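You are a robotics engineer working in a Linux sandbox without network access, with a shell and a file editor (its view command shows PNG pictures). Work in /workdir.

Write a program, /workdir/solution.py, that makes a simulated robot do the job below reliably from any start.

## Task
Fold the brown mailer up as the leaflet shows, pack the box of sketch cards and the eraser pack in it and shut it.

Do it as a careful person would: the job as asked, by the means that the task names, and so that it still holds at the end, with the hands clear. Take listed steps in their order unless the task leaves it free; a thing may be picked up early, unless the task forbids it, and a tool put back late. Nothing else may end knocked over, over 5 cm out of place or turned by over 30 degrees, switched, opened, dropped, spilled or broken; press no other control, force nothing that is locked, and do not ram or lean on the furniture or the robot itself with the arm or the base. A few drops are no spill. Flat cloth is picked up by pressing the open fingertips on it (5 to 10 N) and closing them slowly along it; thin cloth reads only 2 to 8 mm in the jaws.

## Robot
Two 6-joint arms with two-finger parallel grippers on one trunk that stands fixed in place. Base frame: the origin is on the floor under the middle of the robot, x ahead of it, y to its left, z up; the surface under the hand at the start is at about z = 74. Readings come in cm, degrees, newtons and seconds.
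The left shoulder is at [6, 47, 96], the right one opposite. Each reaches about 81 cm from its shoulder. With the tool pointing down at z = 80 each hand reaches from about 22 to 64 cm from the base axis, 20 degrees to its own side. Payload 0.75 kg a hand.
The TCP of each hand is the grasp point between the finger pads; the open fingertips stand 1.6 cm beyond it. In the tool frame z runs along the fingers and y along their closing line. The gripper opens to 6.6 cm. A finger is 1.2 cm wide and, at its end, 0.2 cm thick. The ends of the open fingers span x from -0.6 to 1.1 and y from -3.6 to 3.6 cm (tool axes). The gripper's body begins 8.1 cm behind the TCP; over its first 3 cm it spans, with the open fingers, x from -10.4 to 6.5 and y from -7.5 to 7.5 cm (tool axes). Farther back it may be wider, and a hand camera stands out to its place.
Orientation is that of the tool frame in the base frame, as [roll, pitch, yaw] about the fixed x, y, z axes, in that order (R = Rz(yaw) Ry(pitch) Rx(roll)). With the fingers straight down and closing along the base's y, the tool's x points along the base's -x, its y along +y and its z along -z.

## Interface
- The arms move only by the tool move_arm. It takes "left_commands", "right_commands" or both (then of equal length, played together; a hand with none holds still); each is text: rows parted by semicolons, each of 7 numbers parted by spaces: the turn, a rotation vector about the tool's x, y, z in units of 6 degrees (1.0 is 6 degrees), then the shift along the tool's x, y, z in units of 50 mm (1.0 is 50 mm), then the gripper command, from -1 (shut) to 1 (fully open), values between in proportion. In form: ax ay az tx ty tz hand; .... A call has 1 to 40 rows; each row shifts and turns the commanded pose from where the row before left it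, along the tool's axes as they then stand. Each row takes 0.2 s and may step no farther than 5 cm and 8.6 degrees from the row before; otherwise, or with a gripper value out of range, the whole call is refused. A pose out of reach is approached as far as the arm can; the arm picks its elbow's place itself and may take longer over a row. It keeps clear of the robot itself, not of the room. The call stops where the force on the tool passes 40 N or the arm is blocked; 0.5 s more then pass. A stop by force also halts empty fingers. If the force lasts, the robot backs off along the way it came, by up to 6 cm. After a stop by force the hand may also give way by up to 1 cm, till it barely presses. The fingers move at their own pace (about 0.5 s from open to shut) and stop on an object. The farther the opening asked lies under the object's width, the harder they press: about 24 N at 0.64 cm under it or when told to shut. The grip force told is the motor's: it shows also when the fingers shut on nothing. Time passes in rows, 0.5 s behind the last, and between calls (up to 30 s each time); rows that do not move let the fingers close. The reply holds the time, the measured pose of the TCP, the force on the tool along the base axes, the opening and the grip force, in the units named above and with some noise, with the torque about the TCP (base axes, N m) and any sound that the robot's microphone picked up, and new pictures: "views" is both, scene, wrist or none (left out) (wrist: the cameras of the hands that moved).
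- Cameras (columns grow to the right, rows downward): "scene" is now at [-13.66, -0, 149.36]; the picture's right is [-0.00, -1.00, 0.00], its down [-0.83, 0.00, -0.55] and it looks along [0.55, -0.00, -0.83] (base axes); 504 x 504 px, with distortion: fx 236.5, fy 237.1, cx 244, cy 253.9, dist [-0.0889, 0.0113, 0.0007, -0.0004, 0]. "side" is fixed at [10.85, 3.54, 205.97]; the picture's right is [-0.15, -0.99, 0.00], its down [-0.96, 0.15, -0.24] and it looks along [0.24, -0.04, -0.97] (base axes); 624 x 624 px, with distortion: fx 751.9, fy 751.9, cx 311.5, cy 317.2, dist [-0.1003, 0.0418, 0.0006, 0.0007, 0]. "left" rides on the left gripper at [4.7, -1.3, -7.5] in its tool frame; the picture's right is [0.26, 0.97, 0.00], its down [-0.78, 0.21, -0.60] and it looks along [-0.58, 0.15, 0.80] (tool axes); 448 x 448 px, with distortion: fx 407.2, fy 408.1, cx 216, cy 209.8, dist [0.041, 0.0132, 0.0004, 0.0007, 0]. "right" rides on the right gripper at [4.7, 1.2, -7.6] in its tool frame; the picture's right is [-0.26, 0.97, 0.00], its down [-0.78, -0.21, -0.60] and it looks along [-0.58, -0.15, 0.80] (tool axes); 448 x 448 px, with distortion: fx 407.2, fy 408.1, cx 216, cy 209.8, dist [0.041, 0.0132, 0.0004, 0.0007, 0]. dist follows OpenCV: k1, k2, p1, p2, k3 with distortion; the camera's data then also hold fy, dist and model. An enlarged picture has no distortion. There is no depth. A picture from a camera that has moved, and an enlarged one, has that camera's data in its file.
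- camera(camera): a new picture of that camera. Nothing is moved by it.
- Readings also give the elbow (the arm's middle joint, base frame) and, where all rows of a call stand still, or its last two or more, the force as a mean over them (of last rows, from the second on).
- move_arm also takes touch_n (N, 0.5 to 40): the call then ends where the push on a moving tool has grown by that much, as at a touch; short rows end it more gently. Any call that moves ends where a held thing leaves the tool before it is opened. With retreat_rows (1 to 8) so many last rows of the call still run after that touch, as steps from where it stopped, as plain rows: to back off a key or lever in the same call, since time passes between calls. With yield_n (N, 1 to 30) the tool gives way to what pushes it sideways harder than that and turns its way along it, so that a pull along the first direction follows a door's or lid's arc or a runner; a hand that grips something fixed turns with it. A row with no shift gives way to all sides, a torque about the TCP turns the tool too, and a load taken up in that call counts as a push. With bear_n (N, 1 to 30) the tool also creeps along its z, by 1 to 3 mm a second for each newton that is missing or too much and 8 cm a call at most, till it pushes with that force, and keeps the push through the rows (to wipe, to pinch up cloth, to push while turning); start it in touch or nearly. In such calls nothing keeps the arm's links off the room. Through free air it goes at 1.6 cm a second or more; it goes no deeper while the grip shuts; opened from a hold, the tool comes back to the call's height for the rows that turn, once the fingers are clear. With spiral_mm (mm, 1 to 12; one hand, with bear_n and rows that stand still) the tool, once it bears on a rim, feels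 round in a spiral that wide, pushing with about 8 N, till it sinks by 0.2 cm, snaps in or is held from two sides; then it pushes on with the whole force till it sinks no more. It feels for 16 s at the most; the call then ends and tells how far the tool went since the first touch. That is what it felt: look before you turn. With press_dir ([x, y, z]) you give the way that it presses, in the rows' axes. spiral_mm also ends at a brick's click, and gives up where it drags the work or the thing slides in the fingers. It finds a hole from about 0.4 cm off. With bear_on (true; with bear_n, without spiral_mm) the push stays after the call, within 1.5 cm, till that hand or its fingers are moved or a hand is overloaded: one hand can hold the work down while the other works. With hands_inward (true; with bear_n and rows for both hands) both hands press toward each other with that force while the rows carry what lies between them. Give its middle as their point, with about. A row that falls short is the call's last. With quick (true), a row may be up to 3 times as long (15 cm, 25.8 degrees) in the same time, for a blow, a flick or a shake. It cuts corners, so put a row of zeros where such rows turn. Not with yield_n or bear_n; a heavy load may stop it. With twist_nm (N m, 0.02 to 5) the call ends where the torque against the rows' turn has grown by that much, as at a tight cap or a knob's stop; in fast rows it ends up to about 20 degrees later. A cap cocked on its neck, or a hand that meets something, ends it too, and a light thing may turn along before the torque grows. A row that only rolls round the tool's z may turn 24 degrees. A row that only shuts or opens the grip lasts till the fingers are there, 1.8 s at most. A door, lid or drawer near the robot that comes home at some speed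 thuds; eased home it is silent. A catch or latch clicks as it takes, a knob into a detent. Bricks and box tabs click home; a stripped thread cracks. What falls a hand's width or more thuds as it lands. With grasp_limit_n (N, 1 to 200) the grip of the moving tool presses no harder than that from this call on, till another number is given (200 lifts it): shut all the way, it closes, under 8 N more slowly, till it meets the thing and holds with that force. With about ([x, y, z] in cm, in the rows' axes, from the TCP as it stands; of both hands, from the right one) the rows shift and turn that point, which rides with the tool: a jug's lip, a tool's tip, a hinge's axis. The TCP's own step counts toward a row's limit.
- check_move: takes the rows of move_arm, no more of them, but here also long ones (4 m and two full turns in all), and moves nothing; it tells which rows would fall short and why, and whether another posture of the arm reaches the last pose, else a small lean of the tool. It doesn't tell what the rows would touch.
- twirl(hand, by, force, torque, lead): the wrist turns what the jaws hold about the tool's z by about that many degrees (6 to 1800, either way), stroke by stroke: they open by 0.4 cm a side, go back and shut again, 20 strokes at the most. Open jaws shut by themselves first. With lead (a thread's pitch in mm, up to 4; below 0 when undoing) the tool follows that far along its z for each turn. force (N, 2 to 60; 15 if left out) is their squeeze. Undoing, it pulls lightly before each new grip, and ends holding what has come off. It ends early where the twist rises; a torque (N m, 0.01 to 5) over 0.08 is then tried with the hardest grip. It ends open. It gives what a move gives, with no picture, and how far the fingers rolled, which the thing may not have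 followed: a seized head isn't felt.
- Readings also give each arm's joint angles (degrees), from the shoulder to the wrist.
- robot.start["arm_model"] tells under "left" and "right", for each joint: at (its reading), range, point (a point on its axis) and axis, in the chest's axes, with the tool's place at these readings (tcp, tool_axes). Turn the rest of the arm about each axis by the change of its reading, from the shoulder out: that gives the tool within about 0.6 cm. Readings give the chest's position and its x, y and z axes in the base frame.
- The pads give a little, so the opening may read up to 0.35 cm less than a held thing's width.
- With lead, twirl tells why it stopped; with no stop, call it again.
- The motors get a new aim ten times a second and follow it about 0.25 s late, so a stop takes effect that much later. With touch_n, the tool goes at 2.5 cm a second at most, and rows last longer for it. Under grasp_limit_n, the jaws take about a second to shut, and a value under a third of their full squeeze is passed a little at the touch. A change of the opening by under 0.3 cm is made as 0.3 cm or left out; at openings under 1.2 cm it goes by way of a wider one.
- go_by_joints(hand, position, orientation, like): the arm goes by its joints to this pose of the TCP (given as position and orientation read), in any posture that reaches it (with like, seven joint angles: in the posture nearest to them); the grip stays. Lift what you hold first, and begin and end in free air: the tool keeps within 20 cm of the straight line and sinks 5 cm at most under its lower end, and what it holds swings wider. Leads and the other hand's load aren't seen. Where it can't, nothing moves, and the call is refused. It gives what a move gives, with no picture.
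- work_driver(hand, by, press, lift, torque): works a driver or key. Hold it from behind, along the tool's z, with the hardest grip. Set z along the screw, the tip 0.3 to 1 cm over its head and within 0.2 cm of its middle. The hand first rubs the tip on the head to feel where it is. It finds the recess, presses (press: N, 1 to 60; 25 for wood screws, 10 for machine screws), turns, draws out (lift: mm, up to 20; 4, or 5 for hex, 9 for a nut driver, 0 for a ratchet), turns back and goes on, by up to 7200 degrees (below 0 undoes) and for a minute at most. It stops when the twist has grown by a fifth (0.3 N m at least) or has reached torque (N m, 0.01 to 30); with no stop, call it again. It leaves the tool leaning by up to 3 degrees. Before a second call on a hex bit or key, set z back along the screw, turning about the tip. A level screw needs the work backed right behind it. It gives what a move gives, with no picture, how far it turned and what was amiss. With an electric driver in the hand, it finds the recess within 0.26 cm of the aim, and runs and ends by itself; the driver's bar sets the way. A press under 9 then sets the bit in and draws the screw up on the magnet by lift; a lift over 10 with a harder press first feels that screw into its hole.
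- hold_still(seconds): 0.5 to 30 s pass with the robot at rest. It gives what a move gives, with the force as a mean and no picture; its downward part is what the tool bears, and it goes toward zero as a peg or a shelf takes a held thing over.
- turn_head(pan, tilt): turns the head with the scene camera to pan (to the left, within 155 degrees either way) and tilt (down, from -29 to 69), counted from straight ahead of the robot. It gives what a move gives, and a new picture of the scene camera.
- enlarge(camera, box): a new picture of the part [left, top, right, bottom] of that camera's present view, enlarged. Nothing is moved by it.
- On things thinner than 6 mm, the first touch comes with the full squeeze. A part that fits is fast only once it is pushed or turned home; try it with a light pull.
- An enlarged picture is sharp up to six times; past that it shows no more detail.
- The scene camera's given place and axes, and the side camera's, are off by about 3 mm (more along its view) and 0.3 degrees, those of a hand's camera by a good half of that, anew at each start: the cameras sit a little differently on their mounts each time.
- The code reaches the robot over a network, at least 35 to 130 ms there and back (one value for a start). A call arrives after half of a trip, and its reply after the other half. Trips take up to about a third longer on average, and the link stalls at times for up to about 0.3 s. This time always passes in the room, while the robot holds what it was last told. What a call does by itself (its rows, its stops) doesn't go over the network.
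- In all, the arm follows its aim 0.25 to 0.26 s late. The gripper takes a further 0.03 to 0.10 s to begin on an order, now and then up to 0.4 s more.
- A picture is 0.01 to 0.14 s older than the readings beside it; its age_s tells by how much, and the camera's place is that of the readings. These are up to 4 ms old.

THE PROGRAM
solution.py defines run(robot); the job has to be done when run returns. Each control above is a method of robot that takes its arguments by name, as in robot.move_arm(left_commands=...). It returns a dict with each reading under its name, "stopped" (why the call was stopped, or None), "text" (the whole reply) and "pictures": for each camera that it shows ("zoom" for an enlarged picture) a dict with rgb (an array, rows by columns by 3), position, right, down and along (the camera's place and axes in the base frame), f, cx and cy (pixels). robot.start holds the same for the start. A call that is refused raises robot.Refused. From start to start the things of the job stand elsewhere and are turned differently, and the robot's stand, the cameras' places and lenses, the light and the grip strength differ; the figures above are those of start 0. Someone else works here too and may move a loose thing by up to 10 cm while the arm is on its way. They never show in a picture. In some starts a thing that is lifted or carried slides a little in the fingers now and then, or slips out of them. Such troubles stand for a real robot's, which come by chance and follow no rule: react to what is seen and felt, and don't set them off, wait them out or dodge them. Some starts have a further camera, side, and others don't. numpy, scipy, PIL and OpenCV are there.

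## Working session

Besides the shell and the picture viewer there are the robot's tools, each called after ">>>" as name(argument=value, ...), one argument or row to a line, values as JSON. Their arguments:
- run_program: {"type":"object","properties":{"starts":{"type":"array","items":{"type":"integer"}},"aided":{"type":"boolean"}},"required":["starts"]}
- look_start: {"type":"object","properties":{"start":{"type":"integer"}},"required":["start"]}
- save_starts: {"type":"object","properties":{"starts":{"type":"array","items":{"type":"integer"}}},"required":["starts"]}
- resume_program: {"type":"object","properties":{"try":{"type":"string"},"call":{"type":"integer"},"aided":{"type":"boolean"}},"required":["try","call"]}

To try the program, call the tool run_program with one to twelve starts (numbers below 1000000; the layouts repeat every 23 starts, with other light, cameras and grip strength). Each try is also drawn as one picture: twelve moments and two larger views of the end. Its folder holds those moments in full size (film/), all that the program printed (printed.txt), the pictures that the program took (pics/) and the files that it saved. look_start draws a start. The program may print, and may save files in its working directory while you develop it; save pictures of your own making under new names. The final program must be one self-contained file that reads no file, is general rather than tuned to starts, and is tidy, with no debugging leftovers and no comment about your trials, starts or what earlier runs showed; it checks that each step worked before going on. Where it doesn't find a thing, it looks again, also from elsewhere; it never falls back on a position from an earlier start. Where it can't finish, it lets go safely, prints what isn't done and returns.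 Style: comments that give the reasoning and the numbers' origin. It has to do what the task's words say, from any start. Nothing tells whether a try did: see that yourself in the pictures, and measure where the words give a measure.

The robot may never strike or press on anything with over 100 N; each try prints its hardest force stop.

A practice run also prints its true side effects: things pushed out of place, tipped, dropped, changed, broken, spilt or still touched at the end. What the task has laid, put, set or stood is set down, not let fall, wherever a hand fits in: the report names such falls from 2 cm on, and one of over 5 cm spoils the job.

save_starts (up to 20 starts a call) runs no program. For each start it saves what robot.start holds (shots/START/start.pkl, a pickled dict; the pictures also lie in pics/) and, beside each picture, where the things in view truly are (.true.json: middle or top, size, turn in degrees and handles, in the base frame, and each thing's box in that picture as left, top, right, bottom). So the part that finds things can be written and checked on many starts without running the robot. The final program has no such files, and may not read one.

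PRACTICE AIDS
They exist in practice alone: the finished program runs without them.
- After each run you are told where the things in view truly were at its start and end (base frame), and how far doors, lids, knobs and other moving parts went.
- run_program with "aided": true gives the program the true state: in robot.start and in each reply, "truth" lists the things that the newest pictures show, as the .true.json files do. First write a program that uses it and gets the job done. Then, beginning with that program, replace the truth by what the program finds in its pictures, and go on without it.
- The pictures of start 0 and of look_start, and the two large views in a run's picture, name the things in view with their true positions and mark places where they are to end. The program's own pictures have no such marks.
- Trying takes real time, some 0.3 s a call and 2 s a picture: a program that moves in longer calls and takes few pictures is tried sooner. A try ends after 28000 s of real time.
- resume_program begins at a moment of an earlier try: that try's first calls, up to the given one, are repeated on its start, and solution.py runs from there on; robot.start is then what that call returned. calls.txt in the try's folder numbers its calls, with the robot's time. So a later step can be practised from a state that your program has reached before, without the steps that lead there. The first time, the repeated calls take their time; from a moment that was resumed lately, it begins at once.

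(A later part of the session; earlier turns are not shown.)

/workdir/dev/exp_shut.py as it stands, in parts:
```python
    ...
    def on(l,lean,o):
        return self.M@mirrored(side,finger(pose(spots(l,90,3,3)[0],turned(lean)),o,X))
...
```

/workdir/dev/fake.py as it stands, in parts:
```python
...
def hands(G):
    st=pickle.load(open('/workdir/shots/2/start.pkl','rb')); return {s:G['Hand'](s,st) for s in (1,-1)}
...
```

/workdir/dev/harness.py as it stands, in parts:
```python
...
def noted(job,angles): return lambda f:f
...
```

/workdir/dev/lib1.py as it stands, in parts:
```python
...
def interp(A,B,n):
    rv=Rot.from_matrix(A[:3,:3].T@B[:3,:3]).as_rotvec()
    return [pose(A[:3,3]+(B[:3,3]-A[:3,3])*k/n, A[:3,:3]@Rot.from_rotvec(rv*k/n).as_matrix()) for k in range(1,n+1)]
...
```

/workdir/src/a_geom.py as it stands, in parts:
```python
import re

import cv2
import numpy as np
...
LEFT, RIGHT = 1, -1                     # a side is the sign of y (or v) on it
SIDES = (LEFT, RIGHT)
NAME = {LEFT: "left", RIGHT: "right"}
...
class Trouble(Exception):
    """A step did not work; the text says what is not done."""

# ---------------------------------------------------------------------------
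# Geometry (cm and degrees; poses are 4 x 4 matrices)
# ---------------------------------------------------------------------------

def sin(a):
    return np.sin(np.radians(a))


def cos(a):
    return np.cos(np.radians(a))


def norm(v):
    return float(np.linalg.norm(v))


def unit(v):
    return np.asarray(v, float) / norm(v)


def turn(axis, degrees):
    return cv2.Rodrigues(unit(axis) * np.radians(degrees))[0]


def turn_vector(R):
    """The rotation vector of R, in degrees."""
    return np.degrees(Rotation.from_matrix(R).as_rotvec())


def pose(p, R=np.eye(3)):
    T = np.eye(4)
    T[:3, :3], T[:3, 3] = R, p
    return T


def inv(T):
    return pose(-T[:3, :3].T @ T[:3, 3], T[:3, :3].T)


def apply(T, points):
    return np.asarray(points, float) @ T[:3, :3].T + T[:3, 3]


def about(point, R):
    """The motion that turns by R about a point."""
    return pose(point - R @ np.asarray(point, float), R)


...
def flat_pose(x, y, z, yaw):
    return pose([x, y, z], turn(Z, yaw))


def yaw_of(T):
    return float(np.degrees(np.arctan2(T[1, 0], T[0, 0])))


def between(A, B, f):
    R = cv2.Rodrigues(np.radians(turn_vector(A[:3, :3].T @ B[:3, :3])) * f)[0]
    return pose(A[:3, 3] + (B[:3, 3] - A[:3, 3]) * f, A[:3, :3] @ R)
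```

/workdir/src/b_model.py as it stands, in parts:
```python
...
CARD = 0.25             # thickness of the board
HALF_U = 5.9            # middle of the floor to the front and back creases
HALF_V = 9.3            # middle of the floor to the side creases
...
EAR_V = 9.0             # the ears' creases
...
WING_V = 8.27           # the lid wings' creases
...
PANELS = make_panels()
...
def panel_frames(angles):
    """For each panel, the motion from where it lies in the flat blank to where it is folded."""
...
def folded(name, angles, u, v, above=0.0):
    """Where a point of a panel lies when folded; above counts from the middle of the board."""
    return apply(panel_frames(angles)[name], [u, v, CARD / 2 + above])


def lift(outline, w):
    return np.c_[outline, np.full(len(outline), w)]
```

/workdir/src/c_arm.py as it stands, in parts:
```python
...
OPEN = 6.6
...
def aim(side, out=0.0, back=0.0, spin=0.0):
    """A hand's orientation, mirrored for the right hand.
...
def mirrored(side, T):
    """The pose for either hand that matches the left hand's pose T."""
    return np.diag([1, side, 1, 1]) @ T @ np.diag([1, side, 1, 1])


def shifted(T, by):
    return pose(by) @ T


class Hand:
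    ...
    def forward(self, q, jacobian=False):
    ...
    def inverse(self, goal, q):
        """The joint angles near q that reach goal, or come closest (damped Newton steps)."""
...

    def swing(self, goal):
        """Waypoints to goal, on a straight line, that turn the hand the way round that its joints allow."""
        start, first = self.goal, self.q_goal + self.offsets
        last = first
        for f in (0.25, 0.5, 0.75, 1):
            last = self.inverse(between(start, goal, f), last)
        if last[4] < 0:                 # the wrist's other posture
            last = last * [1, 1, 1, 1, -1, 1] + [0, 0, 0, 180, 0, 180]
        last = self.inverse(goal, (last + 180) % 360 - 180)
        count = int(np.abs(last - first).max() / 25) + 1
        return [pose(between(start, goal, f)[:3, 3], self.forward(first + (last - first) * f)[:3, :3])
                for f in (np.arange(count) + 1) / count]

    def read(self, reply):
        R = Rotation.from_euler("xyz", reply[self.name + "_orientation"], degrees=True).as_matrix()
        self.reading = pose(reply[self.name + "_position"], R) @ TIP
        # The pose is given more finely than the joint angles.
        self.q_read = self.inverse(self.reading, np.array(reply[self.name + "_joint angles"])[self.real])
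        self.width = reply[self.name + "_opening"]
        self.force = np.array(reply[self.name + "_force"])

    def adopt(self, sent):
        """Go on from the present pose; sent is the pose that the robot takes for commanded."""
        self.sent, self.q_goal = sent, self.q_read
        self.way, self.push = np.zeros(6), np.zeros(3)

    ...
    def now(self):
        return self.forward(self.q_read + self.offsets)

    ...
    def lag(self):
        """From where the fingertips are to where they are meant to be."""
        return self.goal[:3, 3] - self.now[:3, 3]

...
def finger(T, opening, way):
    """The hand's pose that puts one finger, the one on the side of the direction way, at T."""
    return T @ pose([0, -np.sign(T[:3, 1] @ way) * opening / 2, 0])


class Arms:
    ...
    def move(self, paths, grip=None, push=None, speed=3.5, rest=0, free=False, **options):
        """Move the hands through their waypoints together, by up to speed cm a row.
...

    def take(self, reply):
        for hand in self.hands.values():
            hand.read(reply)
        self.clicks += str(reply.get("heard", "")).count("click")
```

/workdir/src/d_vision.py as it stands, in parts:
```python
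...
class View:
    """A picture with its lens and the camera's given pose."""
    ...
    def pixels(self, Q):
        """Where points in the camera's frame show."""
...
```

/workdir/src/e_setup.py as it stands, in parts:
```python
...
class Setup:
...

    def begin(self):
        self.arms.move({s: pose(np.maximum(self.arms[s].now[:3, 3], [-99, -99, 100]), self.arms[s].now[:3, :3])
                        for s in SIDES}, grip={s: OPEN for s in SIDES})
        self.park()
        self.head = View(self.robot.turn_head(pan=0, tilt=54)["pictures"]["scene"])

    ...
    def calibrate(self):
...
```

```bash
cd /workdir && cp -r src src_v1 && python3 - <<'EOF'
s=open('src/e_setup.py').read()
a=s.index('    def begin(self):')
head='''# ---------------------------------------------------------------------------
# Getting about, and calibrating on the flat blank
# ---------------------------------------------------------------------------

TABLE = 74.0


class Setup:
    def __init__(self, robot):
        self.robot = robot
        self.arms = Arms(robot)
        self.M = None                   # the mailer's pose
        self.angles = {name: 0.0 for name in PANELS if name != "floor"}     # its creases' angles
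        self.head_fix = np.eye(4)       # the scene camera's true pose in the frame of its given one
        self.watched = None             # the last picture of the thing that a hand is to go for

    def place(self, side, u, v, w, R):
        """A hand pose in the mailer's frame; v counts toward the given side."""
        return self.M @ pose([u, side * v, w], R)

    def along(self, side, u, v, w):
        """A vector in the mailer's frame; v counts toward the given side."""
        return self.M[:3, :3] @ [u, side * v, w]

    def parked(self, side):
        """Here a hand hides nothing of the work from the scene camera."""
        return pose([32, side * 27, 100], aim(side, 10, 0, -60))

    def park(self, *sides):
        self.arms.move({s: self.arms[s].swing(self.parked(s)) for s in sides or SIDES})

    def leave(self, ways, **options):
        """Go by some waypoints to the parking places, without turning the hands further."""
        self.arms.move({s: way + [pose(self.parked(s)[:3, 3], way[-1][:3, :3])] for s, way in ways.items()}, **options)

    def come(self, ways, opening):
        """Turn each hand at its parking place, then go through its waypoints, which lie in free air."""
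        turns = {s: self.arms[s].swing(pose(self.parked(s)[:3, 3], ways[s][0][:3, :3])) for s in ways}
        count = max(map(len, turns.values()))
        self.arms.move({s: turns[s] + turns[s][-1:] * (count - len(turns[s])) + ways[s] for s in ways},
                       grip={s: opening for s in ways}, free=True)
        self.expect_at(*ways)
        self.expect_unmoved()

    def expect_at(self, *sides, within=1.0):
        for s in sides:
            if norm(self.arms[s].lag) > within:
                raise Trouble("the %s hand did not get where it was meant to" % NAME[s])

    def pinch(self, *sides):
        """Shut the fingers on a panel; it reads a little thinner than it is."""
        self.arms.move({}, grip={s: 0 for s in sides}, rest=2)
        self.expect_card(*sides)

    def expect_card(self, *sides):
        if not all(0.1 < self.arms[s].width < 0.6 for s in sides):
            raise Trouble("a hand has no hold of the board")

    def hold(self, side, T, opening=0.0, force=14):
        """Hold the mailer down with the fingertips at T."""
        self.come({side: [shifted(T, 9 * Z), shifted(T, 1.2 * Z)]}, opening)
        self.arms.move({side: [T, T]}, push={side: [0 * Z, -force * Z]}, speed=0.6)
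        self.expect_at(side)

    def unhold(self, side):
        T = self.arms[side].goal
        self.leave({side: [T, shifted(T, 1.2 * Z), shifted(T, 8 * Z - 3 * T[:3, 2])]}, push={side: 0 * Z})

    def withdraw(self):
        """After a mishap: stop pushing, let go, back out and park; a hand that holds the mailer down goes last."""
        self.arms.carrying = False
        for s in sorted(SIDES, key=lambda s: norm(self.arms[s].push)):
            hand = self.arms[s]
            if norm(hand.now[:3, 3] - self.parked(s)[:3, 3]) < 3:
                continue
            T = hand.now
            out = T @ pose(-6 * Z)
            for way in ([T, T], [out], [shifted(out, max(0, 94 - out[2, 3]) * Z)]):
                with contextlib.suppress(Trouble):
                    self.arms.move({s: way}, push={s: 0 * Z}, speed=1.2, grasp_limit_n=200,
                                   grip={s: [hand.opening] * (len(way) - 1) + [min(OPEN, hand.width + 1.0 * (len(way) > 1))]})
            with contextlib.suppress(Trouble):
                self.leave({s: [hand.goal]})
        self.park()
        self.arms.settle()

    def zoom(self, point, half):
        """An enlarged scene picture that spans half cm to each side of a point."""
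        Q = apply(inv(self.head.given), point)
        x, y = self.head.pixels(Q)
        d = half / Q[2] * self.head.f[0]
        x, y = np.clip([x, y], d, self.head.size - d)
        reply = self.robot.enlarge(camera="scene", box=[int(round(n)) for n in (x - d, y - d, x + d, y + d)])
        view = View(reply["pictures"]["zoom"])
        view.pose = view.given @ self.head_fix
        return view

    def hand_view(self, side, reply=None):
        hand = self.arms[side]
        reply = reply or self.robot.camera(camera=hand.name)
        view = View(reply["pictures"][hand.name])
        view.q, view.on_hand = hand.q_read, inv(hand.reading) @ view.given
        view.pose = hand.now @ view.on_hand @ hand.mount
        return view

'''
open('src/e_setup.py','w').write(head+s[a:])
p='src/a_geom.py'; s=open(p).read(); s=s.replace("import re\n","import contextlib\nimport re\n",1); open(p,'w').write(s)
p='src/c_arm.py'; s=open(p).read()
s=s.replace('''    def take(self, reply):''','''    def settle(self):
        """A stop may leave the commanded poses elsewhere than noted; in free air the miss shows where."""
        for hand in self.hands.values():
            if norm(hand.lag) > 0.6:
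                hand.adopt(hand.forward(hand.q_read + hand.sag))

    def take(self, reply):''')
open(p,'w').write(s)
EOF
cat > src/g_fold.py <<'EOF'
# ---------------------------------------------------------------------------
# Folding the tray. A crease springs back to about 0.6 of the angle at which it
# was held for 12 s, so whatever is to stay upright is first bent far beyond.
# Poses are worked out for the left side and mirrored for the right.
# ---------------------------------------------------------------------------

SET_TIME = 14           # seconds for which a crease is held
END = {"front": -1, "back": 1}      # the sign of u at each of these walls


def blend(x, table):
    """Interpolate the rows of a table by its first column."""
    table = np.array(table, float)
    return [np.interp(x, table[:, 0], column) for column in table[:, 1:].T]


def steps(a, b, size=10):
    return list(np.linspace(a, b, int(np.ceil(abs(b - a) / size)) + 1))


def edgewise(end, swivel):
    """A hand that pinches a flat panel from its left edge; the wrist swivels toward the given end."""
    return turn(Z, -end * swivel) @ np.array([[end, 0, 0], [0, 0, -1], [0, end, 0]])


class Fold(Sight):
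    def drag(self, goal):
        """Slide the mailer to the pose goal, with a hand pressed on each of the flat side walls."""
        u = 4 if self.angles["back"] < 10 else 0       # under the blank's middle, or clear of the lid
        track = [between(self.M, goal, f) for f in (0, 0.25, 0.5, 0.75, 1)]
        ways = {s: [pose(apply(M, [u, s * 13, CARD]), aim(s, 18, 0, 0)) for M in track] for s in SIDES}
        self.come({s: [shifted(ways[s][0], 8 * Z), shifted(ways[s][0], Z)] for s in SIDES}, 0)
        self.arms.move({s: ways[s][:1] * 2 for s in SIDES}, push={s: [0 * Z, -7 * Z] for s in SIDES}, speed=0.5)
        ends = {s: ways[s][-1][:3, 3] - self.arms[s].lag for s in SIDES}
        self.arms.move({s: ways[s][1:] for s in SIDES}, speed=0.8)
        for _ in range(2):          # friction holds the soft arms back
            miss = {s: np.clip(ends[s] - self.arms[s].now[:3, 3], -1.5, 1.5) * [1, 1, 0] for s in SIDES}
            if max(map(norm, miss.values())) > 0.3:
                self.arms.move({s: shifted(self.arms[s].goal, miss[s]) for s in SIDES}, speed=0.3)
        slack = {s: shifted(self.arms[s].goal, -self.arms[s].lag * [1, 1, 0]) for s in SIDES}
        self.leave({s: [T, T, shifted(T, Z), shifted(T, 8 * Z)] for s, T in slack.items()},
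                   push={s: [-7 * Z, 0 * Z] for s in SIDES})
        self.M = goal

    def tow(self, goal):
        """Slide the mailer to the pose goal by its upright front wall."""
        side = LEFT if self.M[1, 3] > goal[1, 3] else RIGHT
        grip = pose([-HALF_U - 3.0 * cos(self.angles["front"]), side * 2.5, 3.0], aim(side, 10, 0, 90))
        self.come({side: [shifted(self.M @ grip, 8 * Z), shifted(self.M @ grip, 3.5 * Z)]}, 3.0)
        self.arms.move({side: self.M @ grip}, speed=1)
        self.pinch(side)
        self.arms.move({side: [between(self.M, goal, f) @ grip for f in (0.25, 0.5, 0.75, 1)]}, speed=0.6, rest=1)
        self.arms.move({}, grip={side: 3.0}, rest=1)
        self.leave({side: [shifted(goal @ grip, 8 * Z)]})
        self.M = goal

    def pry_ear(self, side, name):
        """Raise a flat ear by the friction of a fingertip on its cut edge; it stays some millimetres up."""
        opening, force, top, outward = 4.2, 3.5, 36, self.along(side, 0, 1, 0)

        def at(angle, beyond=0.0):
            tip = apply(about([0, EAR_V, CARD / 2], turn(X, angle)), [END[name] * 8.0, 14.42 + beyond, 0.0])
            return finger(self.place(side, *tip, aim(side, 10 - 0.7 * angle, 0, 0)), opening, outward)

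        self.hold(-side, self.place(-side, END[name] * 8.3, 6, CARD, aim(-side, 25, 0, -90)), 3.0)
        self.come({side: [shifted(at(0, 0.6), 8 * Z), shifted(at(0, 0.6), Z)]}, opening)
        self.arms.move({side: [at(0, 0.6), at(0, 0.6), at(0), at(0)]}, speed=0.3,
                       push={side: [0 * Z, -2 * Z, -2 * Z, -force * outward]})
        angles = steps(0, top, 4)
        self.arms.move({side: [at(a) for a in angles]}, speed=0.25,
                       push={side: [self.along(side, 0, -force * cos(a), -force * sin(a)) for a in angles]})
        self.arms.move({side: [at(top), at(top, 1.0)]}, push={side: 0 * Z}, speed=0.5)
        self.leave({side: [shifted(at(top, 1.5), 6 * Z)]})
        self.unhold(-side)

    def raise_wall(self, side, name):
        """Get a finger under the ear that is pried up, pinch it, and swing the front or back wall up by it."""
        end, ear, first, peak = END[name], (name + " ear", LEFT), max(0, self.angles[name]), 135
        grasp = [3.7, 1.6]              # the fingertips' distance from the wall's crease and from the ear's

        def bend(wall):
            """The ear's angle that keeps the hand above the table."""
            return np.interp(wall, (30, 60, 90, 150), (29, 17, 2, -28))

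        @noted(self, lambda wall: {name: wall, (ear[0], side): bend(wall)})
        def at(wall):
            F = panel_frames({name: wall, ear: bend(wall)})[ear]
            tip = [end * (HALF_U + grasp[0]), EAR_V + grasp[1], CARD / 2]
            return self.M @ mirrored(side, F @ pose(tip, edgewise(end, 36)))

        @noted(self, lambda wall, angle, *more: {name: max(wall, first), (ear[0], side): angle})
        def scoop(wall, angle, u, depth, opening, under=0.0):
            tip = folded(ear, {name: max(wall, first), ear: angle}, end * u, EAR_V + depth, -CARD / 2 - under)
            tip = apply(self.M, np.maximum(tip, [-99, 0, 0.3]) * [1, side, 1])
            return finger(pose(tip, at(taken)[:3, :3]), opening, -Z)

        def load(wall):
            return 2.5 * self.along(side, -end * sin(wall), 0, cos(wall))

        taken = max(30, first)
        holder = (-1, 0, CARD, aim(-side, 0, -30, 0)) if name == "back" else (-1, 1, CARD, aim(-side, 0, -17, 180))
        self.hold(-side, self.place(-side, *holder), OPEN)
        start = scoop(0, 0, 8.4, 6.3, 3.5, 0.5)
        self.come({side: [shifted(start, 8 * Z), shifted(start, 0.8 * Z)]}, 3.5)
        self.arms.move({side: [start, scoop(0, 0, 8.4, 4.6, 3.5, 0.5), scoop(0, 20, 8.5, 4.3, 3.5, 0.3),
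                               scoop(0, 36, 8.7, 4.0, 3.5, 0.1), scoop(0, 38, 9.6, 1.6, 3.5, 0.1),
                               scoop(4, 36, 9.6, 1.6, 2.2), scoop(16, 33, 9.6, 1.6, 1.5),
                               scoop(30, 30, 9.6, 1.6, 1.3), at(taken)]},
                       grip={side: [3.5] * 5 + [2.2, 1.5, 1.3, 0]},
                       push={side: [0 * Z] * 5 + [load(0), load(taken)]}, speed=0.4, rest=2)
        self.expect_card(side)
        for a, b in ((taken, max(taken, 55)), (max(taken, 55), 90)):
            self.arms.move({side: [at(w) for w in steps(a, b)]}, push={side: [load(w) for w in steps(a, b)]}, speed=0.6)
            # The ear slips in the fingers while it lines up with them.
            u, v, w = apply(inv(self.M), self.arms[side].now[:3, 3]) * [end, side, 1] - [HALF_U, EAR_V, CARD / 2]
            grasp[:] = u * cos(b) + w * sin(b), v / cos(bend(b))
        self.expect_card(side)
        self.arms.move({side: at(90)}, push={side: -3 * Z})
        self.unhold(-side)
        self.arms.move({side: [at(w) for w in steps(90, peak)]}, speed=0.6)
        self.robot.hold_still(seconds=5)
        self.arms.move({side: [at(w) for w in steps(peak, 75)]}, speed=0.6)
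        self.arms.move({side: [at(75)] * 2}, push={side: 0 * Z}, grip={side: [0, 3.5]}, rest=1)
        self.leave({side: [at(75) @ pose(-8 * Z)]})
        self.angles[name], self.angles[ear[0], side] = 72, 0

    def set_wall(self, name, goal):
        """Bend a raised wall far over by both its ears, so that it stays upright; slide the mailer to goal with it."""
        end, ear, first, peak = END[name], (name + " ear", LEFT), self.angles[name], 161
        bent = {s: self.angles[ear[0], s] for s in SIDES}

        def bend(side, wall):
            """The ears turn back as the wall goes down, which keeps the wrists above the table."""
            return np.interp(wall, (min(first, 95), 120, 160), (np.clip(bent[side], -10, 15), -26, -44))

        @noted(self, lambda side, wall: {name: wall, **{(ear[0], s): bend(s, wall) for s in SIDES}})
        def at(side, wall):
            F = panel_frames({name: wall, ear: bend(side, wall)})[ear]
            return self.M @ mirrored(side, F @ pose([end * (HALF_U + 3.7), EAR_V + 1.3, CARD / 2], edgewise(end, 33)))

        def swing(a, b):
            self.arms.move({s: [at(s, w) for w in steps(a, b)] for s in SIDES}, speed=0.6,
                           push={s: [-np.interp(w, (85, 110, 150), (0, 3, 6)) * Z for w in steps(a, b)] for s in SIDES})

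        self.come({s: [shifted(at(s, first) @ pose(-7 * Z), 5 * Z), at(s, first) @ pose(-6 * Z)] for s in SIDES}, 3.8)
        self.arms.move({s: at(s, first) for s in SIDES}, speed=1.2)
        self.pinch(*SIDES)
        start, ways = self.M, []
        for f in (0.25, 0.5, 0.75, 1):
            self.M = between(start, goal, f)
            ways.append({s: at(s, first) for s in SIDES})
        self.arms.move({s: [way[s] for way in ways] for s in SIDES}, speed=0.7)
        swing(first, peak)
        self.robot.hold_still(seconds=SET_TIME)
        swing(peak, 92)
        self.arms.move({}, grip={s: 3.5 for s in SIDES}, push={s: 0 * Z for s in SIDES}, rest=2)
        self.leave({s: [at(s, 92) @ pose(-7 * Z)] for s in SIDES})
        self.angles.update({name: 91, **{(ear[0], s): -15 for s in SIDES}})

    def hold_floor(self, side):
        self.hold(side, self.place(side, -1.7, 3.2, CARD, aim(side, 22, -8, 90)))

    def fold_ear(self, side, name):
        """Sweep an ear round with one finger and pinch it flat against its wall; it springs back to a right angle."""
        end, ear, wall = END[name], (name + " ear", LEFT), self.angles[name]

        def gap(bend):
            return np.interp(bend, (90, 120, 150), (4.4, 3.6, 2.3))

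        @noted(self, lambda bend: {(ear[0], side): max(bend, 0)})
        def at(bend):
            height, radius, lean = blend(bend, ((60, 1.5, 4.0, 45), (140, 2.9, 2.8, 59 if name == "back" else 45)))
            tip = folded(ear, {name: wall, ear: bend}, end * (HALF_U + height), EAR_V + radius, -CARD)
            R = turn(Y, end * (90 - wall)) @ aim(LEFT, lean, 0, -90)
            return self.M @ mirrored(side, finger(pose(tip, R), gap(bend), -end * X))

        def sweep(a, b):
            bends = steps(a, b, 15)
            self.arms.move({side: [at(b) for b in bends]}, grip={side: [gap(b) for b in bends]}, speed=0.8)

        first = min(self.angles[ear[0], side], 60) - 25
        self.come({side: [shifted(at(first) @ pose(-6 * Z), 5 * Z), at(first) @ pose(-5 * Z)]}, gap(0))
        sweep(first, 90)
        self.expect_at(side, within=1.8)
        sweep(90, 150)
        self.expect_at(side, within=1.5)
        self.arms.move({}, grip={side: 0}, rest=3)
        sweep(150, 75)
        self.leave({side: [at(75) @ pose(-9 * Z)]})
        self.angles[ear[0], side] = 92

    def lift_side(self, side):
        """Bend a side wall up, so that it stays well clear of the table.

        The other hand tilts the blank by its front wall, to let a finger in under the edge.
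        """
        other, opening, top = -side, 3.5, 85

        @noted(self, lambda angle, *more: {("outer", side): angle})
        def at(angle, beyond=0.0):
            radius, lean = blend(angle, ((0, 9.9, 42), (40, 8.8, 40), (85, 8.5, 25)))
            tip = [-3.2, HALF_V + (radius + beyond) * cos(angle), max(0.4, radius * sin(angle))]
            return finger(self.place(side, *tip, aim(side, lean, 0, 0)), opening, -Z)

        wall = self.place(other, -HALF_U - 2.7 * cos(self.angles["front"]), 2.5, 2.8, aim(other, 10, 0, 90))
        tilted = shifted(about(wall[:3, 3], turn(self.along(side, side, 0, 0), 3)) @ wall, 1.5 * Z)
        self.come({other: [shifted(wall, 8 * Z), shifted(wall, 3.5 * Z)],
                   side: [shifted(at(0, 2.6), 8 * Z), shifted(at(0, 2.6), 2 * Z)]}, opening)
        self.arms.move({other: wall, side: at(0, 2.6)}, speed=1)
        self.pinch(other)
        self.arms.move({other: tilted}, speed=0.4)
        self.arms.move({side: at(0)}, speed=0.5)
        self.arms.move({side: [at(10), at(20)], other: wall}, push={other: [0 * Z, -6 * Z]}, speed=0.5)
        self.arms.move({side: [at(a) for a in steps(20, top)]}, speed=0.8)
        self.arms.move({side: [at(a) for a in steps(top, 30)] + [at(30) @ pose(-5 * Z)]}, speed=1.5)
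        self.arms.move({}, grip={other: opening}, push={other: 0 * Z}, rest=1)
        self.leave({s: [shifted(self.arms[s].goal, 8 * Z)] for s in SIDES})
        self.angles["outer", side] = 37

    def roll_side(self, side):
        """Stand a side wall up, roll its inner half over the ears and pinch it till its tabs click in.

        The upper finger leads the inner wall round; from half way the lower one holds the outer wall upright.
        """
        def creases(wall, roll, side=LEFT):
            rim = np.interp(roll, (0, 20, 113, 180), (0, 11, 99, 95))       # the rim's crease gives first
            return {("outer", side): wall, ("rim", side): rim, ("inner", side): roll - rim}

        def touch(wall, roll):
            return folded(("inner", LEFT), creases(wall, roll), -2.4, 15.3 + 4.1, -CARD)

        @noted(self, lambda wall, roll, *more: creases(wall, roll, side))
        def at(wall, roll, lean, twist, opening):
            T = pose(touch(wall, roll), aim(LEFT, lean, 0, twist - 180))
            return self.M @ mirrored(side, finger(T, opening, Z - Y))

        def rocked(lean):
            return self.place(side, -2.4, 8.97, 1.3, aim(side, lean, 0, 180))

        first = min(self.angles["outer", side], 60) - 12
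        way = [(a, *blend(a, ((first, 0, 50, 85, 1.3), (first + 20, 15, 48, 75, 1.3), (90, 20, 36, 40, 6.0))))
               for a in steps(first, 90)]
        for roll in steps(35, 165, 13):
            _, v, w = touch(90, roll)
            lean = np.clip(np.degrees(np.arctan2(w - 3.2, 9.5 - v)), 0, 30)
            twist = np.interp(lean, (15, 30), (0, 24))
            way.append((90, roll, lean, twist, 6.0 if roll < 75 else min(6.2, (9.5 - v) / cos(lean) / cos(twist))))
        start = at(*way[0])
        self.hold_floor(-side)
        self.come({side: [shifted(start, self.along(side, 0, 5, 8)), shifted(start, self.along(side, 0, 4, 0))]}, 1.3)
        for part in (way[:-11], way[-11:-6], way[-6:-3], way[-3:]):
            # The lower finger has to rub down the outer wall, against about 7 N.
            self.arms.move({side: [at(*p) for p in part]}, grip={side: [p[-1] for p in part]}, speed=0.6,
                           push={side: [-np.interp(p[1], (90, 135), (0, 7)) * Z for p in part]})
            self.expect_at(side, within=3)
        self.arms.move({side: rocked(-3)}, grip={side: 2.0}, push={side: 0 * Z}, speed=0.4)
        # The tabs drag on the floor on their way to the slots: rocking the pinch with a light lift gets them on.
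        for _ in range(3):
            self.arms.move({}, grip={side: 0}, rest=1)
            self.arms.move({side: rocked(5)}, push={side: 2 * Z}, speed=0.25, rest=2)
            if self.arms[side].width < 1.2:         # two walls with an ear between them
                break
            self.arms.move({side: rocked(-3)}, grip={side: self.arms[side].width + 0.3}, push={side: 0 * Z}, speed=0.4)
        self.arms.move({side: rocked(-6)}, push={side: -6 * Z}, speed=0.25, rest=2)
        self.arms.move({side: rocked(0)}, grip={side: 1.6}, push={side: 0 * Z}, rest=2)
        self.arms.move({}, grip={side: 3}, rest=1)
        self.leave({side: [rocked(0) @ pose(-10 * Z)]})
        self.unhold(-side)
        self.angles.update({("outer", side): 89.5, ("rim", side): 84, ("inner", side): 95})


EOF
cat > src/h_pack.py <<'EOF'
# ---------------------------------------------------------------------------
# Moving the two things that are to be packed
# ---------------------------------------------------------------------------

# The outermost corners of a hand, from its fingertips: the fingers' rail, the two cameras and the wrist.
BODY = np.array([(x, y * way, z) for way in SIDES for x, y, z in (
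    (1.9, 7.5, -8.9), (-1.9, 7.5, -8.9), (-10.5, 2.2, -11.2), (-11.7, 2.2, -13.7), (6.4, 2.4, -9.8), (0, 3.8, -22))])
PLATE_X, PLATE_TOP = 18.3, 82.2         # the front edge of the plate that the arms stand on


def item_grip(yaw, lean):
    """The hand's pose in the frame of a thing on the table; it takes it 0.8 cm above the table."""
    return pose([0, 0, 0.8], turn(Z, yaw) @ aim(LEFT, 0, lean, 180))


PACKING_LEAN = -14      # keeps the hand's camera off the open lid
CARRY = 1.2             # things travel so low that a slip does no harm


class Pack(Fold):
    def leeway(self, side, poses):
        """How well a hand can follow the poses: the least of its margins, each about in cm."""
        hand, (plan_y, reach) = self.arms[side], (self.lane, 58.5)
        q = hand.posture(poses[0])
        least = np.inf
        for T in poses:
            q = hand.inverse(T, q)
            P = apply(T, BODY)
            u, v, w = apply(inv(self.M), P).T
            height = 22 if self.angles["back"] > 10 else 0
            least = min(least, np.minimum(q - hand.limits[:, 0], hand.limits[:, 1] - q).min() / 4, q[4] / 4 - 1,
                        reach + 1.5 - norm(apply(T, [0, 0, -21.55]) - hand.points[1]),
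                        P[:, 2].min() - TABLE - 1,
                        np.maximum(P[:, 0] - PLATE_X, P[:, 2] - PLATE_TOP).min(),
                        np.hypot(P[:, 0] - 6, np.abs(P[:, 1]) - 47).min() - 8,       # the arms' own feet
                        np.maximum.reduce([np.abs(u - 5.9) - 2, np.abs(v) - 13, w - height]).min())     # the open lid
        return least

    def intrusion(self, T):
        """How far the hand at T stands out toward the leaflet behind the work and the easel to its left."""
        P = apply(T, BODY)
        near_easel = P[(P[:, 0] > 40) & (P[:, 2] < 94), 1]
        return max(0, P[:, 0].max() - max(57, T[0, 3])) + max(0, near_easel.max(initial=0) - max(self.lane + 30, T[1, 3] + 2))

    def carry_way(self, A, B, yaw):
        """A thing's poses from A to B, turning by yaw on the way; the turn comes late, away from where it lay."""
        return [flat_pose(*(A[:2, 3] + (B[:2, 3] - A[:2, 3]) * min(1, 1.4 * f)), TABLE + CARRY,
                          yaw_of(A) + yaw * max(0, (f - 0.3) / 0.7))
                for f in np.linspace(0, 1, int(abs(yaw) / 20) + 5)]

    def plan(self, item, A, B, grips, slews=(0,)):
        """The best grip and way to take a thing from A to B, either end ahead or slewed; None if there is none."""
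        best = (np.inf, None)
        for yaw, lean in grips:
            G = item_grip(yaw, lean)
            if self.leeway(item.side, [A @ G]) < 1.5:
                continue
            for slew in slews:
                least = (yaw_of(B) + slew - yaw_of(A) + 90) % 180 - 90
                for turned in (least, least - 180, least + 180):
                    way = self.carry_way(A, B, turned)
                    cost = abs(turned) / 60 + abs(lean) / 10 + abs(slew) / 4 + 0.5 * (yaw % 180 > 0) \
                        + max(self.intrusion(W @ G) for W in way)
                    if len(slews) == 1 and (way[-1] @ G)[:3, 0] @ B[:3, 0] < 0:
                        continue            # for packing, the hand has to arrive the one way round
                    if cost < best[0]:
                        margin = self.leeway(item.side, [W @ G for W in way])
                        cost += 3 * max(0, 3.5 - margin)
                        if margin > 1.5 and cost < best[0]:
                            best = cost, (G, way)
        return best[1]

    def pick(self, item, A, G):
        side, T = item.side, A @ G
        width = item.size[1] if abs(G[1, 1]) > 0.5 else item.size[0]
        self.come({side: [shifted(T, 9 * Z), shifted(T, 3 * Z)]}, OPEN)
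        self.arms.move({side: T}, speed=0.8, rest=1)
        if self.arms[side].lag[2] < -0.5:
            raise Trouble("a finger came down on %s" % item.name)
        self.arms.move({}, grip={side: 0}, grasp_limit_n=12)        # light cartons: half the full squeeze
        if abs(self.arms[side].width - width) > 0.45:
            raise Trouble("%s was not gripped" % item.name)
        self.arms.carrying = True

    def expect_held(self, item, width):
        if abs(self.arms[item.side].width - width) > 0.45:
            raise Trouble("%s slipped out of the fingers" % item.name)

    def put(self, item, T, spare=OPEN):
        """Set a held thing down with the hand at T, and go."""
        side = item.side
        self.arms.move({side: [T, T]}, push={side: [0 * Z, -2 * Z]}, speed=0.5, rest=1)
        self.arms.carrying = False
        self.arms.move({}, grip={side: min(OPEN, self.arms[side].width + spare)}, push={side: 0 * Z},
                       grasp_limit_n=200, rest=2)
        self.leave({side: [T @ pose(-2.5 * Z), T @ pose(-11 * Z)]})

    def waiting_place(self, item):
        """Where a thing is out of the way of the blank and the hands, and handy for packing."""
        x, y, yaw = item.waits
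        outline = np.vstack([apply(self.M @ F, lift(PANELS[name].outline, 0))
                             for name, F in panel_frames(self.angles).items()])
        beside = item.side * outline[np.abs(outline[:, 0] - x) < 8, 1]
        return flat_pose(x, item.side * max(item.side * (y + self.lane), beside.max(initial=0) + 5.5), TABLE, yaw)

    def set_aside(self, item, A):
        grips = [(yaw, lean) for yaw in range(0, 360, 90 if item.size[0] < 6 else 180) for lean in (0, -15, 15, -30, 30, 42)]
        plan = self.plan(item, A, self.waiting_place(item), grips, (0, 45, -45, 90))
        if plan is None:
            raise Trouble("%s is out of reach" % item.name)
        G, way = plan
        self.pick(item, A, G)
        self.arms.move({item.side: [W @ G for W in way]}, speed=2)
        self.put(item, shifted(way[-1] @ G, -CARRY * Z))

    def packing_plan(self, item, A):
        beside = self.M @ pose([-2, item.side * 17, 0])
        return self.plan(item, A, beside, [(0, PACKING_LEAN), (180, PACKING_LEAN)])

    def pack(self, item, A, plan):
        """Carry a thing low to the side of the tray, over its wall, and down to its floor."""
        side, (G, way) = item.side, plan
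        beside = way[-1] @ G
        inside = self.M @ pose([*item.goes, CARD]) @ item_grip(0, PACKING_LEAN)
        over = [shifted(beside, (6.7 - CARRY) * Z), shifted(inside, 6.5 * Z), shifted(inside, 5.8 * Z)]
        self.pick(item, A, G)
        width = self.arms[side].width
        self.arms.move({side: [W @ G for W in way]}, speed=2)
        self.expect_held(item, width)
        self.arms.move({side: over + [shifted(inside, 1.5 * Z)]}, speed=1.3)
        self.expect_held(item, width)
        if self.arms[side].lag[2] < -1.3:           # it has come down on a wall
            self.arms.move({side: over[::-1] + [beside]}, speed=1.5)
            self.put(item, shifted(beside, -CARRY * Z))
            raise Trouble("%s did not go in" % item.name)
        self.put(item, inside, spare=0.7)           # the open fingers have little room between the walls


EOF
cat > src/i_lid.py <<'EOF'
# ---------------------------------------------------------------------------
# Shutting the lid. Wings and tuck flap are bent no more than needed, since it
# is their spring against the walls that keeps the lid down.
# ---------------------------------------------------------------------------

TUCK_U = 22.65          # the tuck flap's crease in the flat blank
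RIM_TOP = 5.6


class Lid(Pack):
    def hold_rim(self, side, u, v):
        """Hold the box down on a side wall; the fingers come in from outside, past the wing."""
        T = self.place(side, u, v, RIM_TOP, aim(side, 20, -3, 90))
        self.come({side: [shifted(T, self.along(side, 0, 4, 6)), shifted(T, self.along(side, 0, 1, 1))]}, 0)
        self.arms.move({side: [shifted(T, 0.6 * Z), T, T]}, push={side: [0 * Z, 0 * Z, -15 * Z]}, speed=0.5)
        self.expect_at(side)

    def bend_flap(self, side):
        """Pinch the tuck flap by its end and turn it in."""
        first, peak = self.angles["tuck"], 118

        @noted(self, lambda bend: {"tuck": bend})
        def at(bend):
            F = panel_frames({**self.angles, "tuck": bend})["tuck"]
            return self.M @ mirrored(side, F @ pose([TUCK_U + 2.5, 6.0, CARD / 2], edgewise(1, 35)))

        self.hold_rim(-side, -2, 8.95)
        self.come({side: [at(first) @ pose(-7 * Z), at(first) @ pose(-4 * Z)]}, 3.5)
        self.arms.move({side: at(first)}, speed=1.2)
        self.pinch(side)
        self.arms.move({side: [at(b) for b in steps(first, peak) + steps(peak, 58)]}, speed=0.8)
        self.arms.move({}, grip={side: 3}, rest=1)
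        self.leave({side: [at(58) @ pose(-7 * Z)]})
        self.unhold(-side)
        self.angles["tuck"] = 57

    def wings_in(self, goal):
        """Pinch both wings, turn them in and lower the lid by them, till the side walls keep them in."""
        wing, lid, low = ("wing", LEFT), self.angles["lid"], 58
        bent = {s: self.angles["wing", s] for s in SIDES}

        @noted(self, lambda side, bend, lid: {("wing", side): bend, "lid": lid})
        def at(side, bend, lid):
            tip = folded(wing, {**self.angles, "lid": lid, wing: bend}, 18.7, WING_V + 3.0)
            F = panel_frames({**self.angles, "lid": lid, wing: min(bend, 85)})[wing]      # the hands must not meet
            return self.M @ mirrored(side, pose(tip, F[:3, :3] @ edgewise(-1, -53 - 0.25 * lid)))

        self.come({s: [at(s, bent[s], lid) @ pose(-7 * Z), at(s, bent[s], lid) @ pose(-4 * Z)] for s in SIDES}, 3.5)
        self.arms.move({s: at(s, bent[s], lid) for s in SIDES}, speed=1.2)
        self.pinch(*SIDES)
        self.M = goal           # the wrists need room between the box and the robot
        self.arms.move({s: at(s, bent[s], 0) for s in SIDES}, speed=0.6)
        self.arms.move({s: [at(s, bent[s] + (92 - bent[s]) * f, 0) for f in steps(0, 1, 0.1)] for s in SIDES}, speed=0.6)
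        self.expect_card(*SIDES)
        lids = steps(0, low)
        loads = [-np.interp(a, (0, 20, 50), (0, 2, 4)) * self.along(LEFT, cos(a + 22), 0, sin(a + 22)) for a in lids]
        self.arms.move({s: [at(s, 92, a) for a in lids] for s in SIDES}, push={s: loads for s in SIDES}, speed=0.6)
        self.robot.hold_still(seconds=SET_TIME)
        self.arms.move({}, push={s: 0 * Z for s in SIDES})
        self.arms.move({}, grip={s: 1.6 for s in SIDES}, rest=1)
        out = {s: at(s, 92, low) @ pose(-3.5 * Z) for s in SIDES}
        self.leave({s: [out[s], shifted(out[s], self.along(s, 0, 6, 2))] for s in SIDES})
        self.angles.update({"lid": 30, "tuck": 48, **{("wing", s): 79 for s in SIDES}})

    def tuck_in(self, side):
        """Take the corner between lid and flap in the fingers, steer the flap behind the front wall and press down.

        The flap's tip passes the wall's top at a lid angle of 67 degrees, and has to be bent by 101 then.
        """
        lid, bend = self.angles["lid"], self.angles["tuck"]
        level = max(52, lid)            # here the flap still swings clear of the wall

        def spots(lid, bend, radius):
            angles = {**self.angles, "lid": lid, "tuck": bend}
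            return folded("lid", angles, TUCK_U - 3, 2, -CARD / 2), folded("tuck", angles, TUCK_U + radius, 2, -CARD / 2)

        def gap(*state):
            return min(6.2, norm(np.subtract(*spots(*state))))

        def leaning(lean):
            return turn(Y, lean) @ aim(LEFT, np.interp(lean, (-25, 0), (14, 24)), 0, -90)

        @noted(self, lambda lid, bend, radius: {"lid": lid, "tuck": bend})
        def at(*state):
            A, B = spots(*state)
            lean = min(np.interp(state[0], (30, 52), (-6, 4)), np.degrees(np.arctan2(B[2] - A[2], A[0] - B[0])))
            return self.M @ mirrored(side, finger(pose(B, leaning(lean)), gap(*state), -X))

        @noted(self, lambda lid, lean: {"lid": lid, "tuck": 95})
        def on_lid(lid, lean):
            return self.M @ mirrored(side, finger(pose(spots(lid, 90, 3)[0], leaning(lean)), 5.5, X))

        def go(states, inward, down):
            self.arms.move({side: [at(*p) for p in states]}, grip={side: [gap(*p) for p in states]},
                           push={side: self.along(side, inward, 0, -down)}, speed=0.5)
            self.expect_at(side, within=2)

        start = at(lid, bend, 1.2)
        self.come({side: [shifted(start, 3.5 * Z), shifted(start, 1.2 * Z)]}, gap(lid, bend, 1.2))
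        self.arms.move({side: [start, start]}, push={side: [0 * Z, -3 * Z]}, speed=0.5)
        go([(a, bend + 25, 1.2) for a in steps(lid, level, 7)], 0, 3)
        self.angles.update({"lid": level, **{("wing", s): 88 for s in SIDES}})
        self.hold_rim(-side, -0.5, 9.15)
        go([(level, bend + 22, 2.4), (level, bend + 22, 3.4)], 0, 2)
        go([(level, b, 3.4) for b in steps(bend + 22, 115, 8)], 1.8, 2)
        go([(a, 114, 3.4) for a in steps(level, 64, 5)], 1, 3.5)
        go([(a, 112, 3.4) for a in steps(64, 74, 4)], 0, 5.5)
        self.arms.move({side: on_lid(73, -22)}, grip={side: 5.5}, speed=0.5)
        self.arms.move({side: [on_lid(80, -15), on_lid(90, -12)]}, push={side: [-5 * Z, -9 * Z]}, speed=0.4, rest=2)
        self.expect_at(side, within=1.3)
        self.robot.hold_still(seconds=SET_TIME)
        self.unhold(-side)
        self.unhold(side)
        self.angles.update({"lid": 90, "tuck": 90})


EOF
cat > src/j_job.py <<'EOF'
# ---------------------------------------------------------------------------
# The job, in the leaflet's order
# ---------------------------------------------------------------------------

class Job(Lid):
    def until(self, done, step, what, creases=(), tries=4):
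        """Repeat a step till a new look shows it done; creases are those that it may have moved."""
        for _ in range(tries):
            if done():
                return
            try:
                step()
            except Trouble as trouble:
                print("%s: %s" % (what, trouble))
                self.withdraw()
            self.look(creases)
        if not done():
            raise Trouble(what)

    def station(self, x):
        return flat_pose(x, self.lane, TABLE, 0)

    def bring(self, x):
        """Get the mailer square to the robot and x cm before it, where both hands have room."""
        def there():
            return norm(self.M[:3, 3] - goal[:3, 3]) < 1.6 and abs(yaw_of(self.M)) < 4.5

        goal = self.station(x)
        self.until(there, lambda: (self.tow if self.angles["front"] > 60 else self.drag)(goal),
                   "bringing the mailer before the robot", tries=5)

    def clear_away(self, item):
        def waits():
            A, B = item.pose, self.waiting_place(item)
            return norm(A[:2, 3] - B[:2, 3]) < 3 and abs(A[:3, 0] @ B[:3, 0]) > cos(25)

        def step():
            try:
                self.set_aside(item, item.pose)
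            finally:
                item.pose = None

        def done():
            item.pose = self.find(item) if item.pose is None else item.pose
            return waits()

        item.pose = None
        self.until(done, step, "setting %s aside" % item.name, tries=6)

    def stand_wall(self, name, x, then):
        def step():
            self.bring(x if self.angles[name] < 50 or abs(self.M[0, 3] - then) > 2 else then)
            if self.angles[name] >= 55:
                return self.set_wall(name, self.station(then))
            if self.angles[name] < 6:
                self.pry_ear(RIGHT, name)
            self.raise_wall(RIGHT, name)

        self.until(lambda: self.angles[name] > 85, step, "standing the %s wall up" % name,
                   [name] + [(name + " ear", s) for s in SIDES], tries=7)

    def fold_ears(self, side):
        def open_ears():
            return [name for name in END if self.angles[name + " ear", side] < 78]

        def step():
            self.bring(41)
            self.hold_floor(-side)
            for name in open_ears():
                self.fold_ear(side, name)
            self.unhold(-side)

        self.until(lambda: not open_ears(), step, "folding the %s ears in" % NAME[side],
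                   [(name + " ear", side) for name in END])

    def lock_side(self, side):
        def locked():
            return self.angles["outer", side] > 84 and self.angles["rim", side] + self.angles["inner", side] > 170

        def step():
            self.bring(41)
            (self.lift_side if self.angles["outer", side] < 27 else self.roll_side)(side)

        self.until(locked, step, "rolling the %s wall in" % NAME[side],
                   [(name, side) for name in ("outer", "rim", "inner")], tries=7)

    def pack_item(self, item):
        def packed():
            item.pose = self.find(item)
            u, v, _ = apply(inv(self.M) @ item.pose, item.corners()).T
            return np.abs(v).max() < 8.0 and -5.3 < u.min() and u.max() < 6.2      # clear of wings and flap

        def step():
            self.bring(41)
            plan = self.packing_plan(item, item.pose)
            if plan is None:
                return self.set_aside(item, item.pose)
            self.pack(item, item.pose, plan)

        self.until(packed, step, "packing %s" % item.name, tries=7)

    def shut(self):
        def wings_held():
            return self.angles["lid"] > 18 and min(self.angles["wing", s] for s in SIDES) > 70

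        def step():
            if wings_held():
                self.tuck_in(RIGHT)
            elif self.angles["tuck"] < 35:
                self.bring(42)
                self.bend_flap(RIGHT)
            else:
                self.wings_in(flat_pose(47, 0, TABLE, 0))

        self.until(lambda: self.angles["lid"] > 86 and self.angles["tuck"] > 80, step, "shutting the lid",
                   ["lid", "tuck"] + [("wing", s) for s in SIDES], tries=9)

    def prepare(self):
        self.begin()
        self.calibrate()
        # The work stays on the robot's middle line, or right of it where the easel and the cup stand near.
        self.lane = float(np.clip(0.4 * self.M[1, 3], -4, 0))
        self.first_x = float(np.clip(self.M[0, 3] + 1, 32.5, 34))       # the flat lid must stop short of the leaflet

    def stages(self):
        return ([self.prepare] + [partial(self.clear_away, item) for item in ITEMS]
                + [lambda: self.stand_wall("back", self.first_x, 40), lambda: self.stand_wall("front", 40, 41)]
                + [partial(step, s) for step in (self.fold_ears, self.lock_side) for s in SIDES]
                + [partial(self.pack_item, item) for item in ITEMS] + [self.shut])


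EOF
cat > src/f_sight.py <<'EOF'
class Item:
    def __init__(self, name, size, side, waits, goes):
        self.name, self.size, self.side = name, np.array(size), side
        self.waits, self.goes = waits, goes
        self.pose = None

    def corners(self):
        return np.array([(a, b, c) for a in (-0.5, 0.5) for b in (-0.5, 0.5) for c in (0, 1)]) * self.size


ITEMS = (Item("the box of sketch cards", (9.2, 5.6, 1.8), RIGHT, (50, -38, -25), (0.35, -2.4)),
         Item("the eraser pack", (5.6, 4.0, 1.8), LEFT, (27.5, 31, 0), (0.35, 3.4)))


class Sight(Setup):
    def expect_unmoved(self):
        pass


EOF
python3 - <<'EOF'
p='src/a_geom.py'; s=open(p).read(); s=s.replace("import re\n","import re\nfrom functools import partial\n",1); open(p,'w').write(s)
p='src/c_arm.py'; s=open(p).read()
old=s[s.index('    def swing(self, goal):'):s.index('        count = int(np.abs(last - first).max() / 25) + 1')]
new='''    def posture(self, goal):
        """The joint angles for goal that lie within the joints' ranges, with the wrist bent down."""
        q = self.q_goal + self.offsets
        for f in (0.25, 0.5, 0.75, 1):
            q = self.inverse(between(self.goal, goal, f), q)
        if q[4] < 0:
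            q = q * [1, 1, 1, 1, -1, 1] + [0, 0, 0, 180, 0, 180]
        return self.inverse(goal, (q + 180) % 360 - 180)

    def swing(self, goal):
        """Waypoints to goal, on a straight line, that turn the hand the way round that its joints allow."""
        start, first, last = self.goal, self.q_goal + self.offsets, self.posture(goal)
'''
s=s.replace(old,new); open(p,'w').write(s)
EOF
python3 - <<'EOF'
import pickle; st=pickle.load(open('/workdir/shots/2/start.pkl','rb')); print(st['arm_model']['left']['point'],st['arm_model']['left']['range'])
EOF
```

```text
[[6.0, 47.0, -4.8], [6.0, 47.0, 0.0], [6.0, 47.0, 0.0], [14.17, 36.77, 27.64], [26.64, 21.17, 28.77], [32.87, 13.37, 29.34], [32.7, 13.55, 18.86]] [[-175.0, 175.0], [-104.0, 70.0], [0.0, 0.0], [2.0, 178.0], [-175.0, 175.0], [-105.0, 126.0], [-175.0, 175.0]]
```

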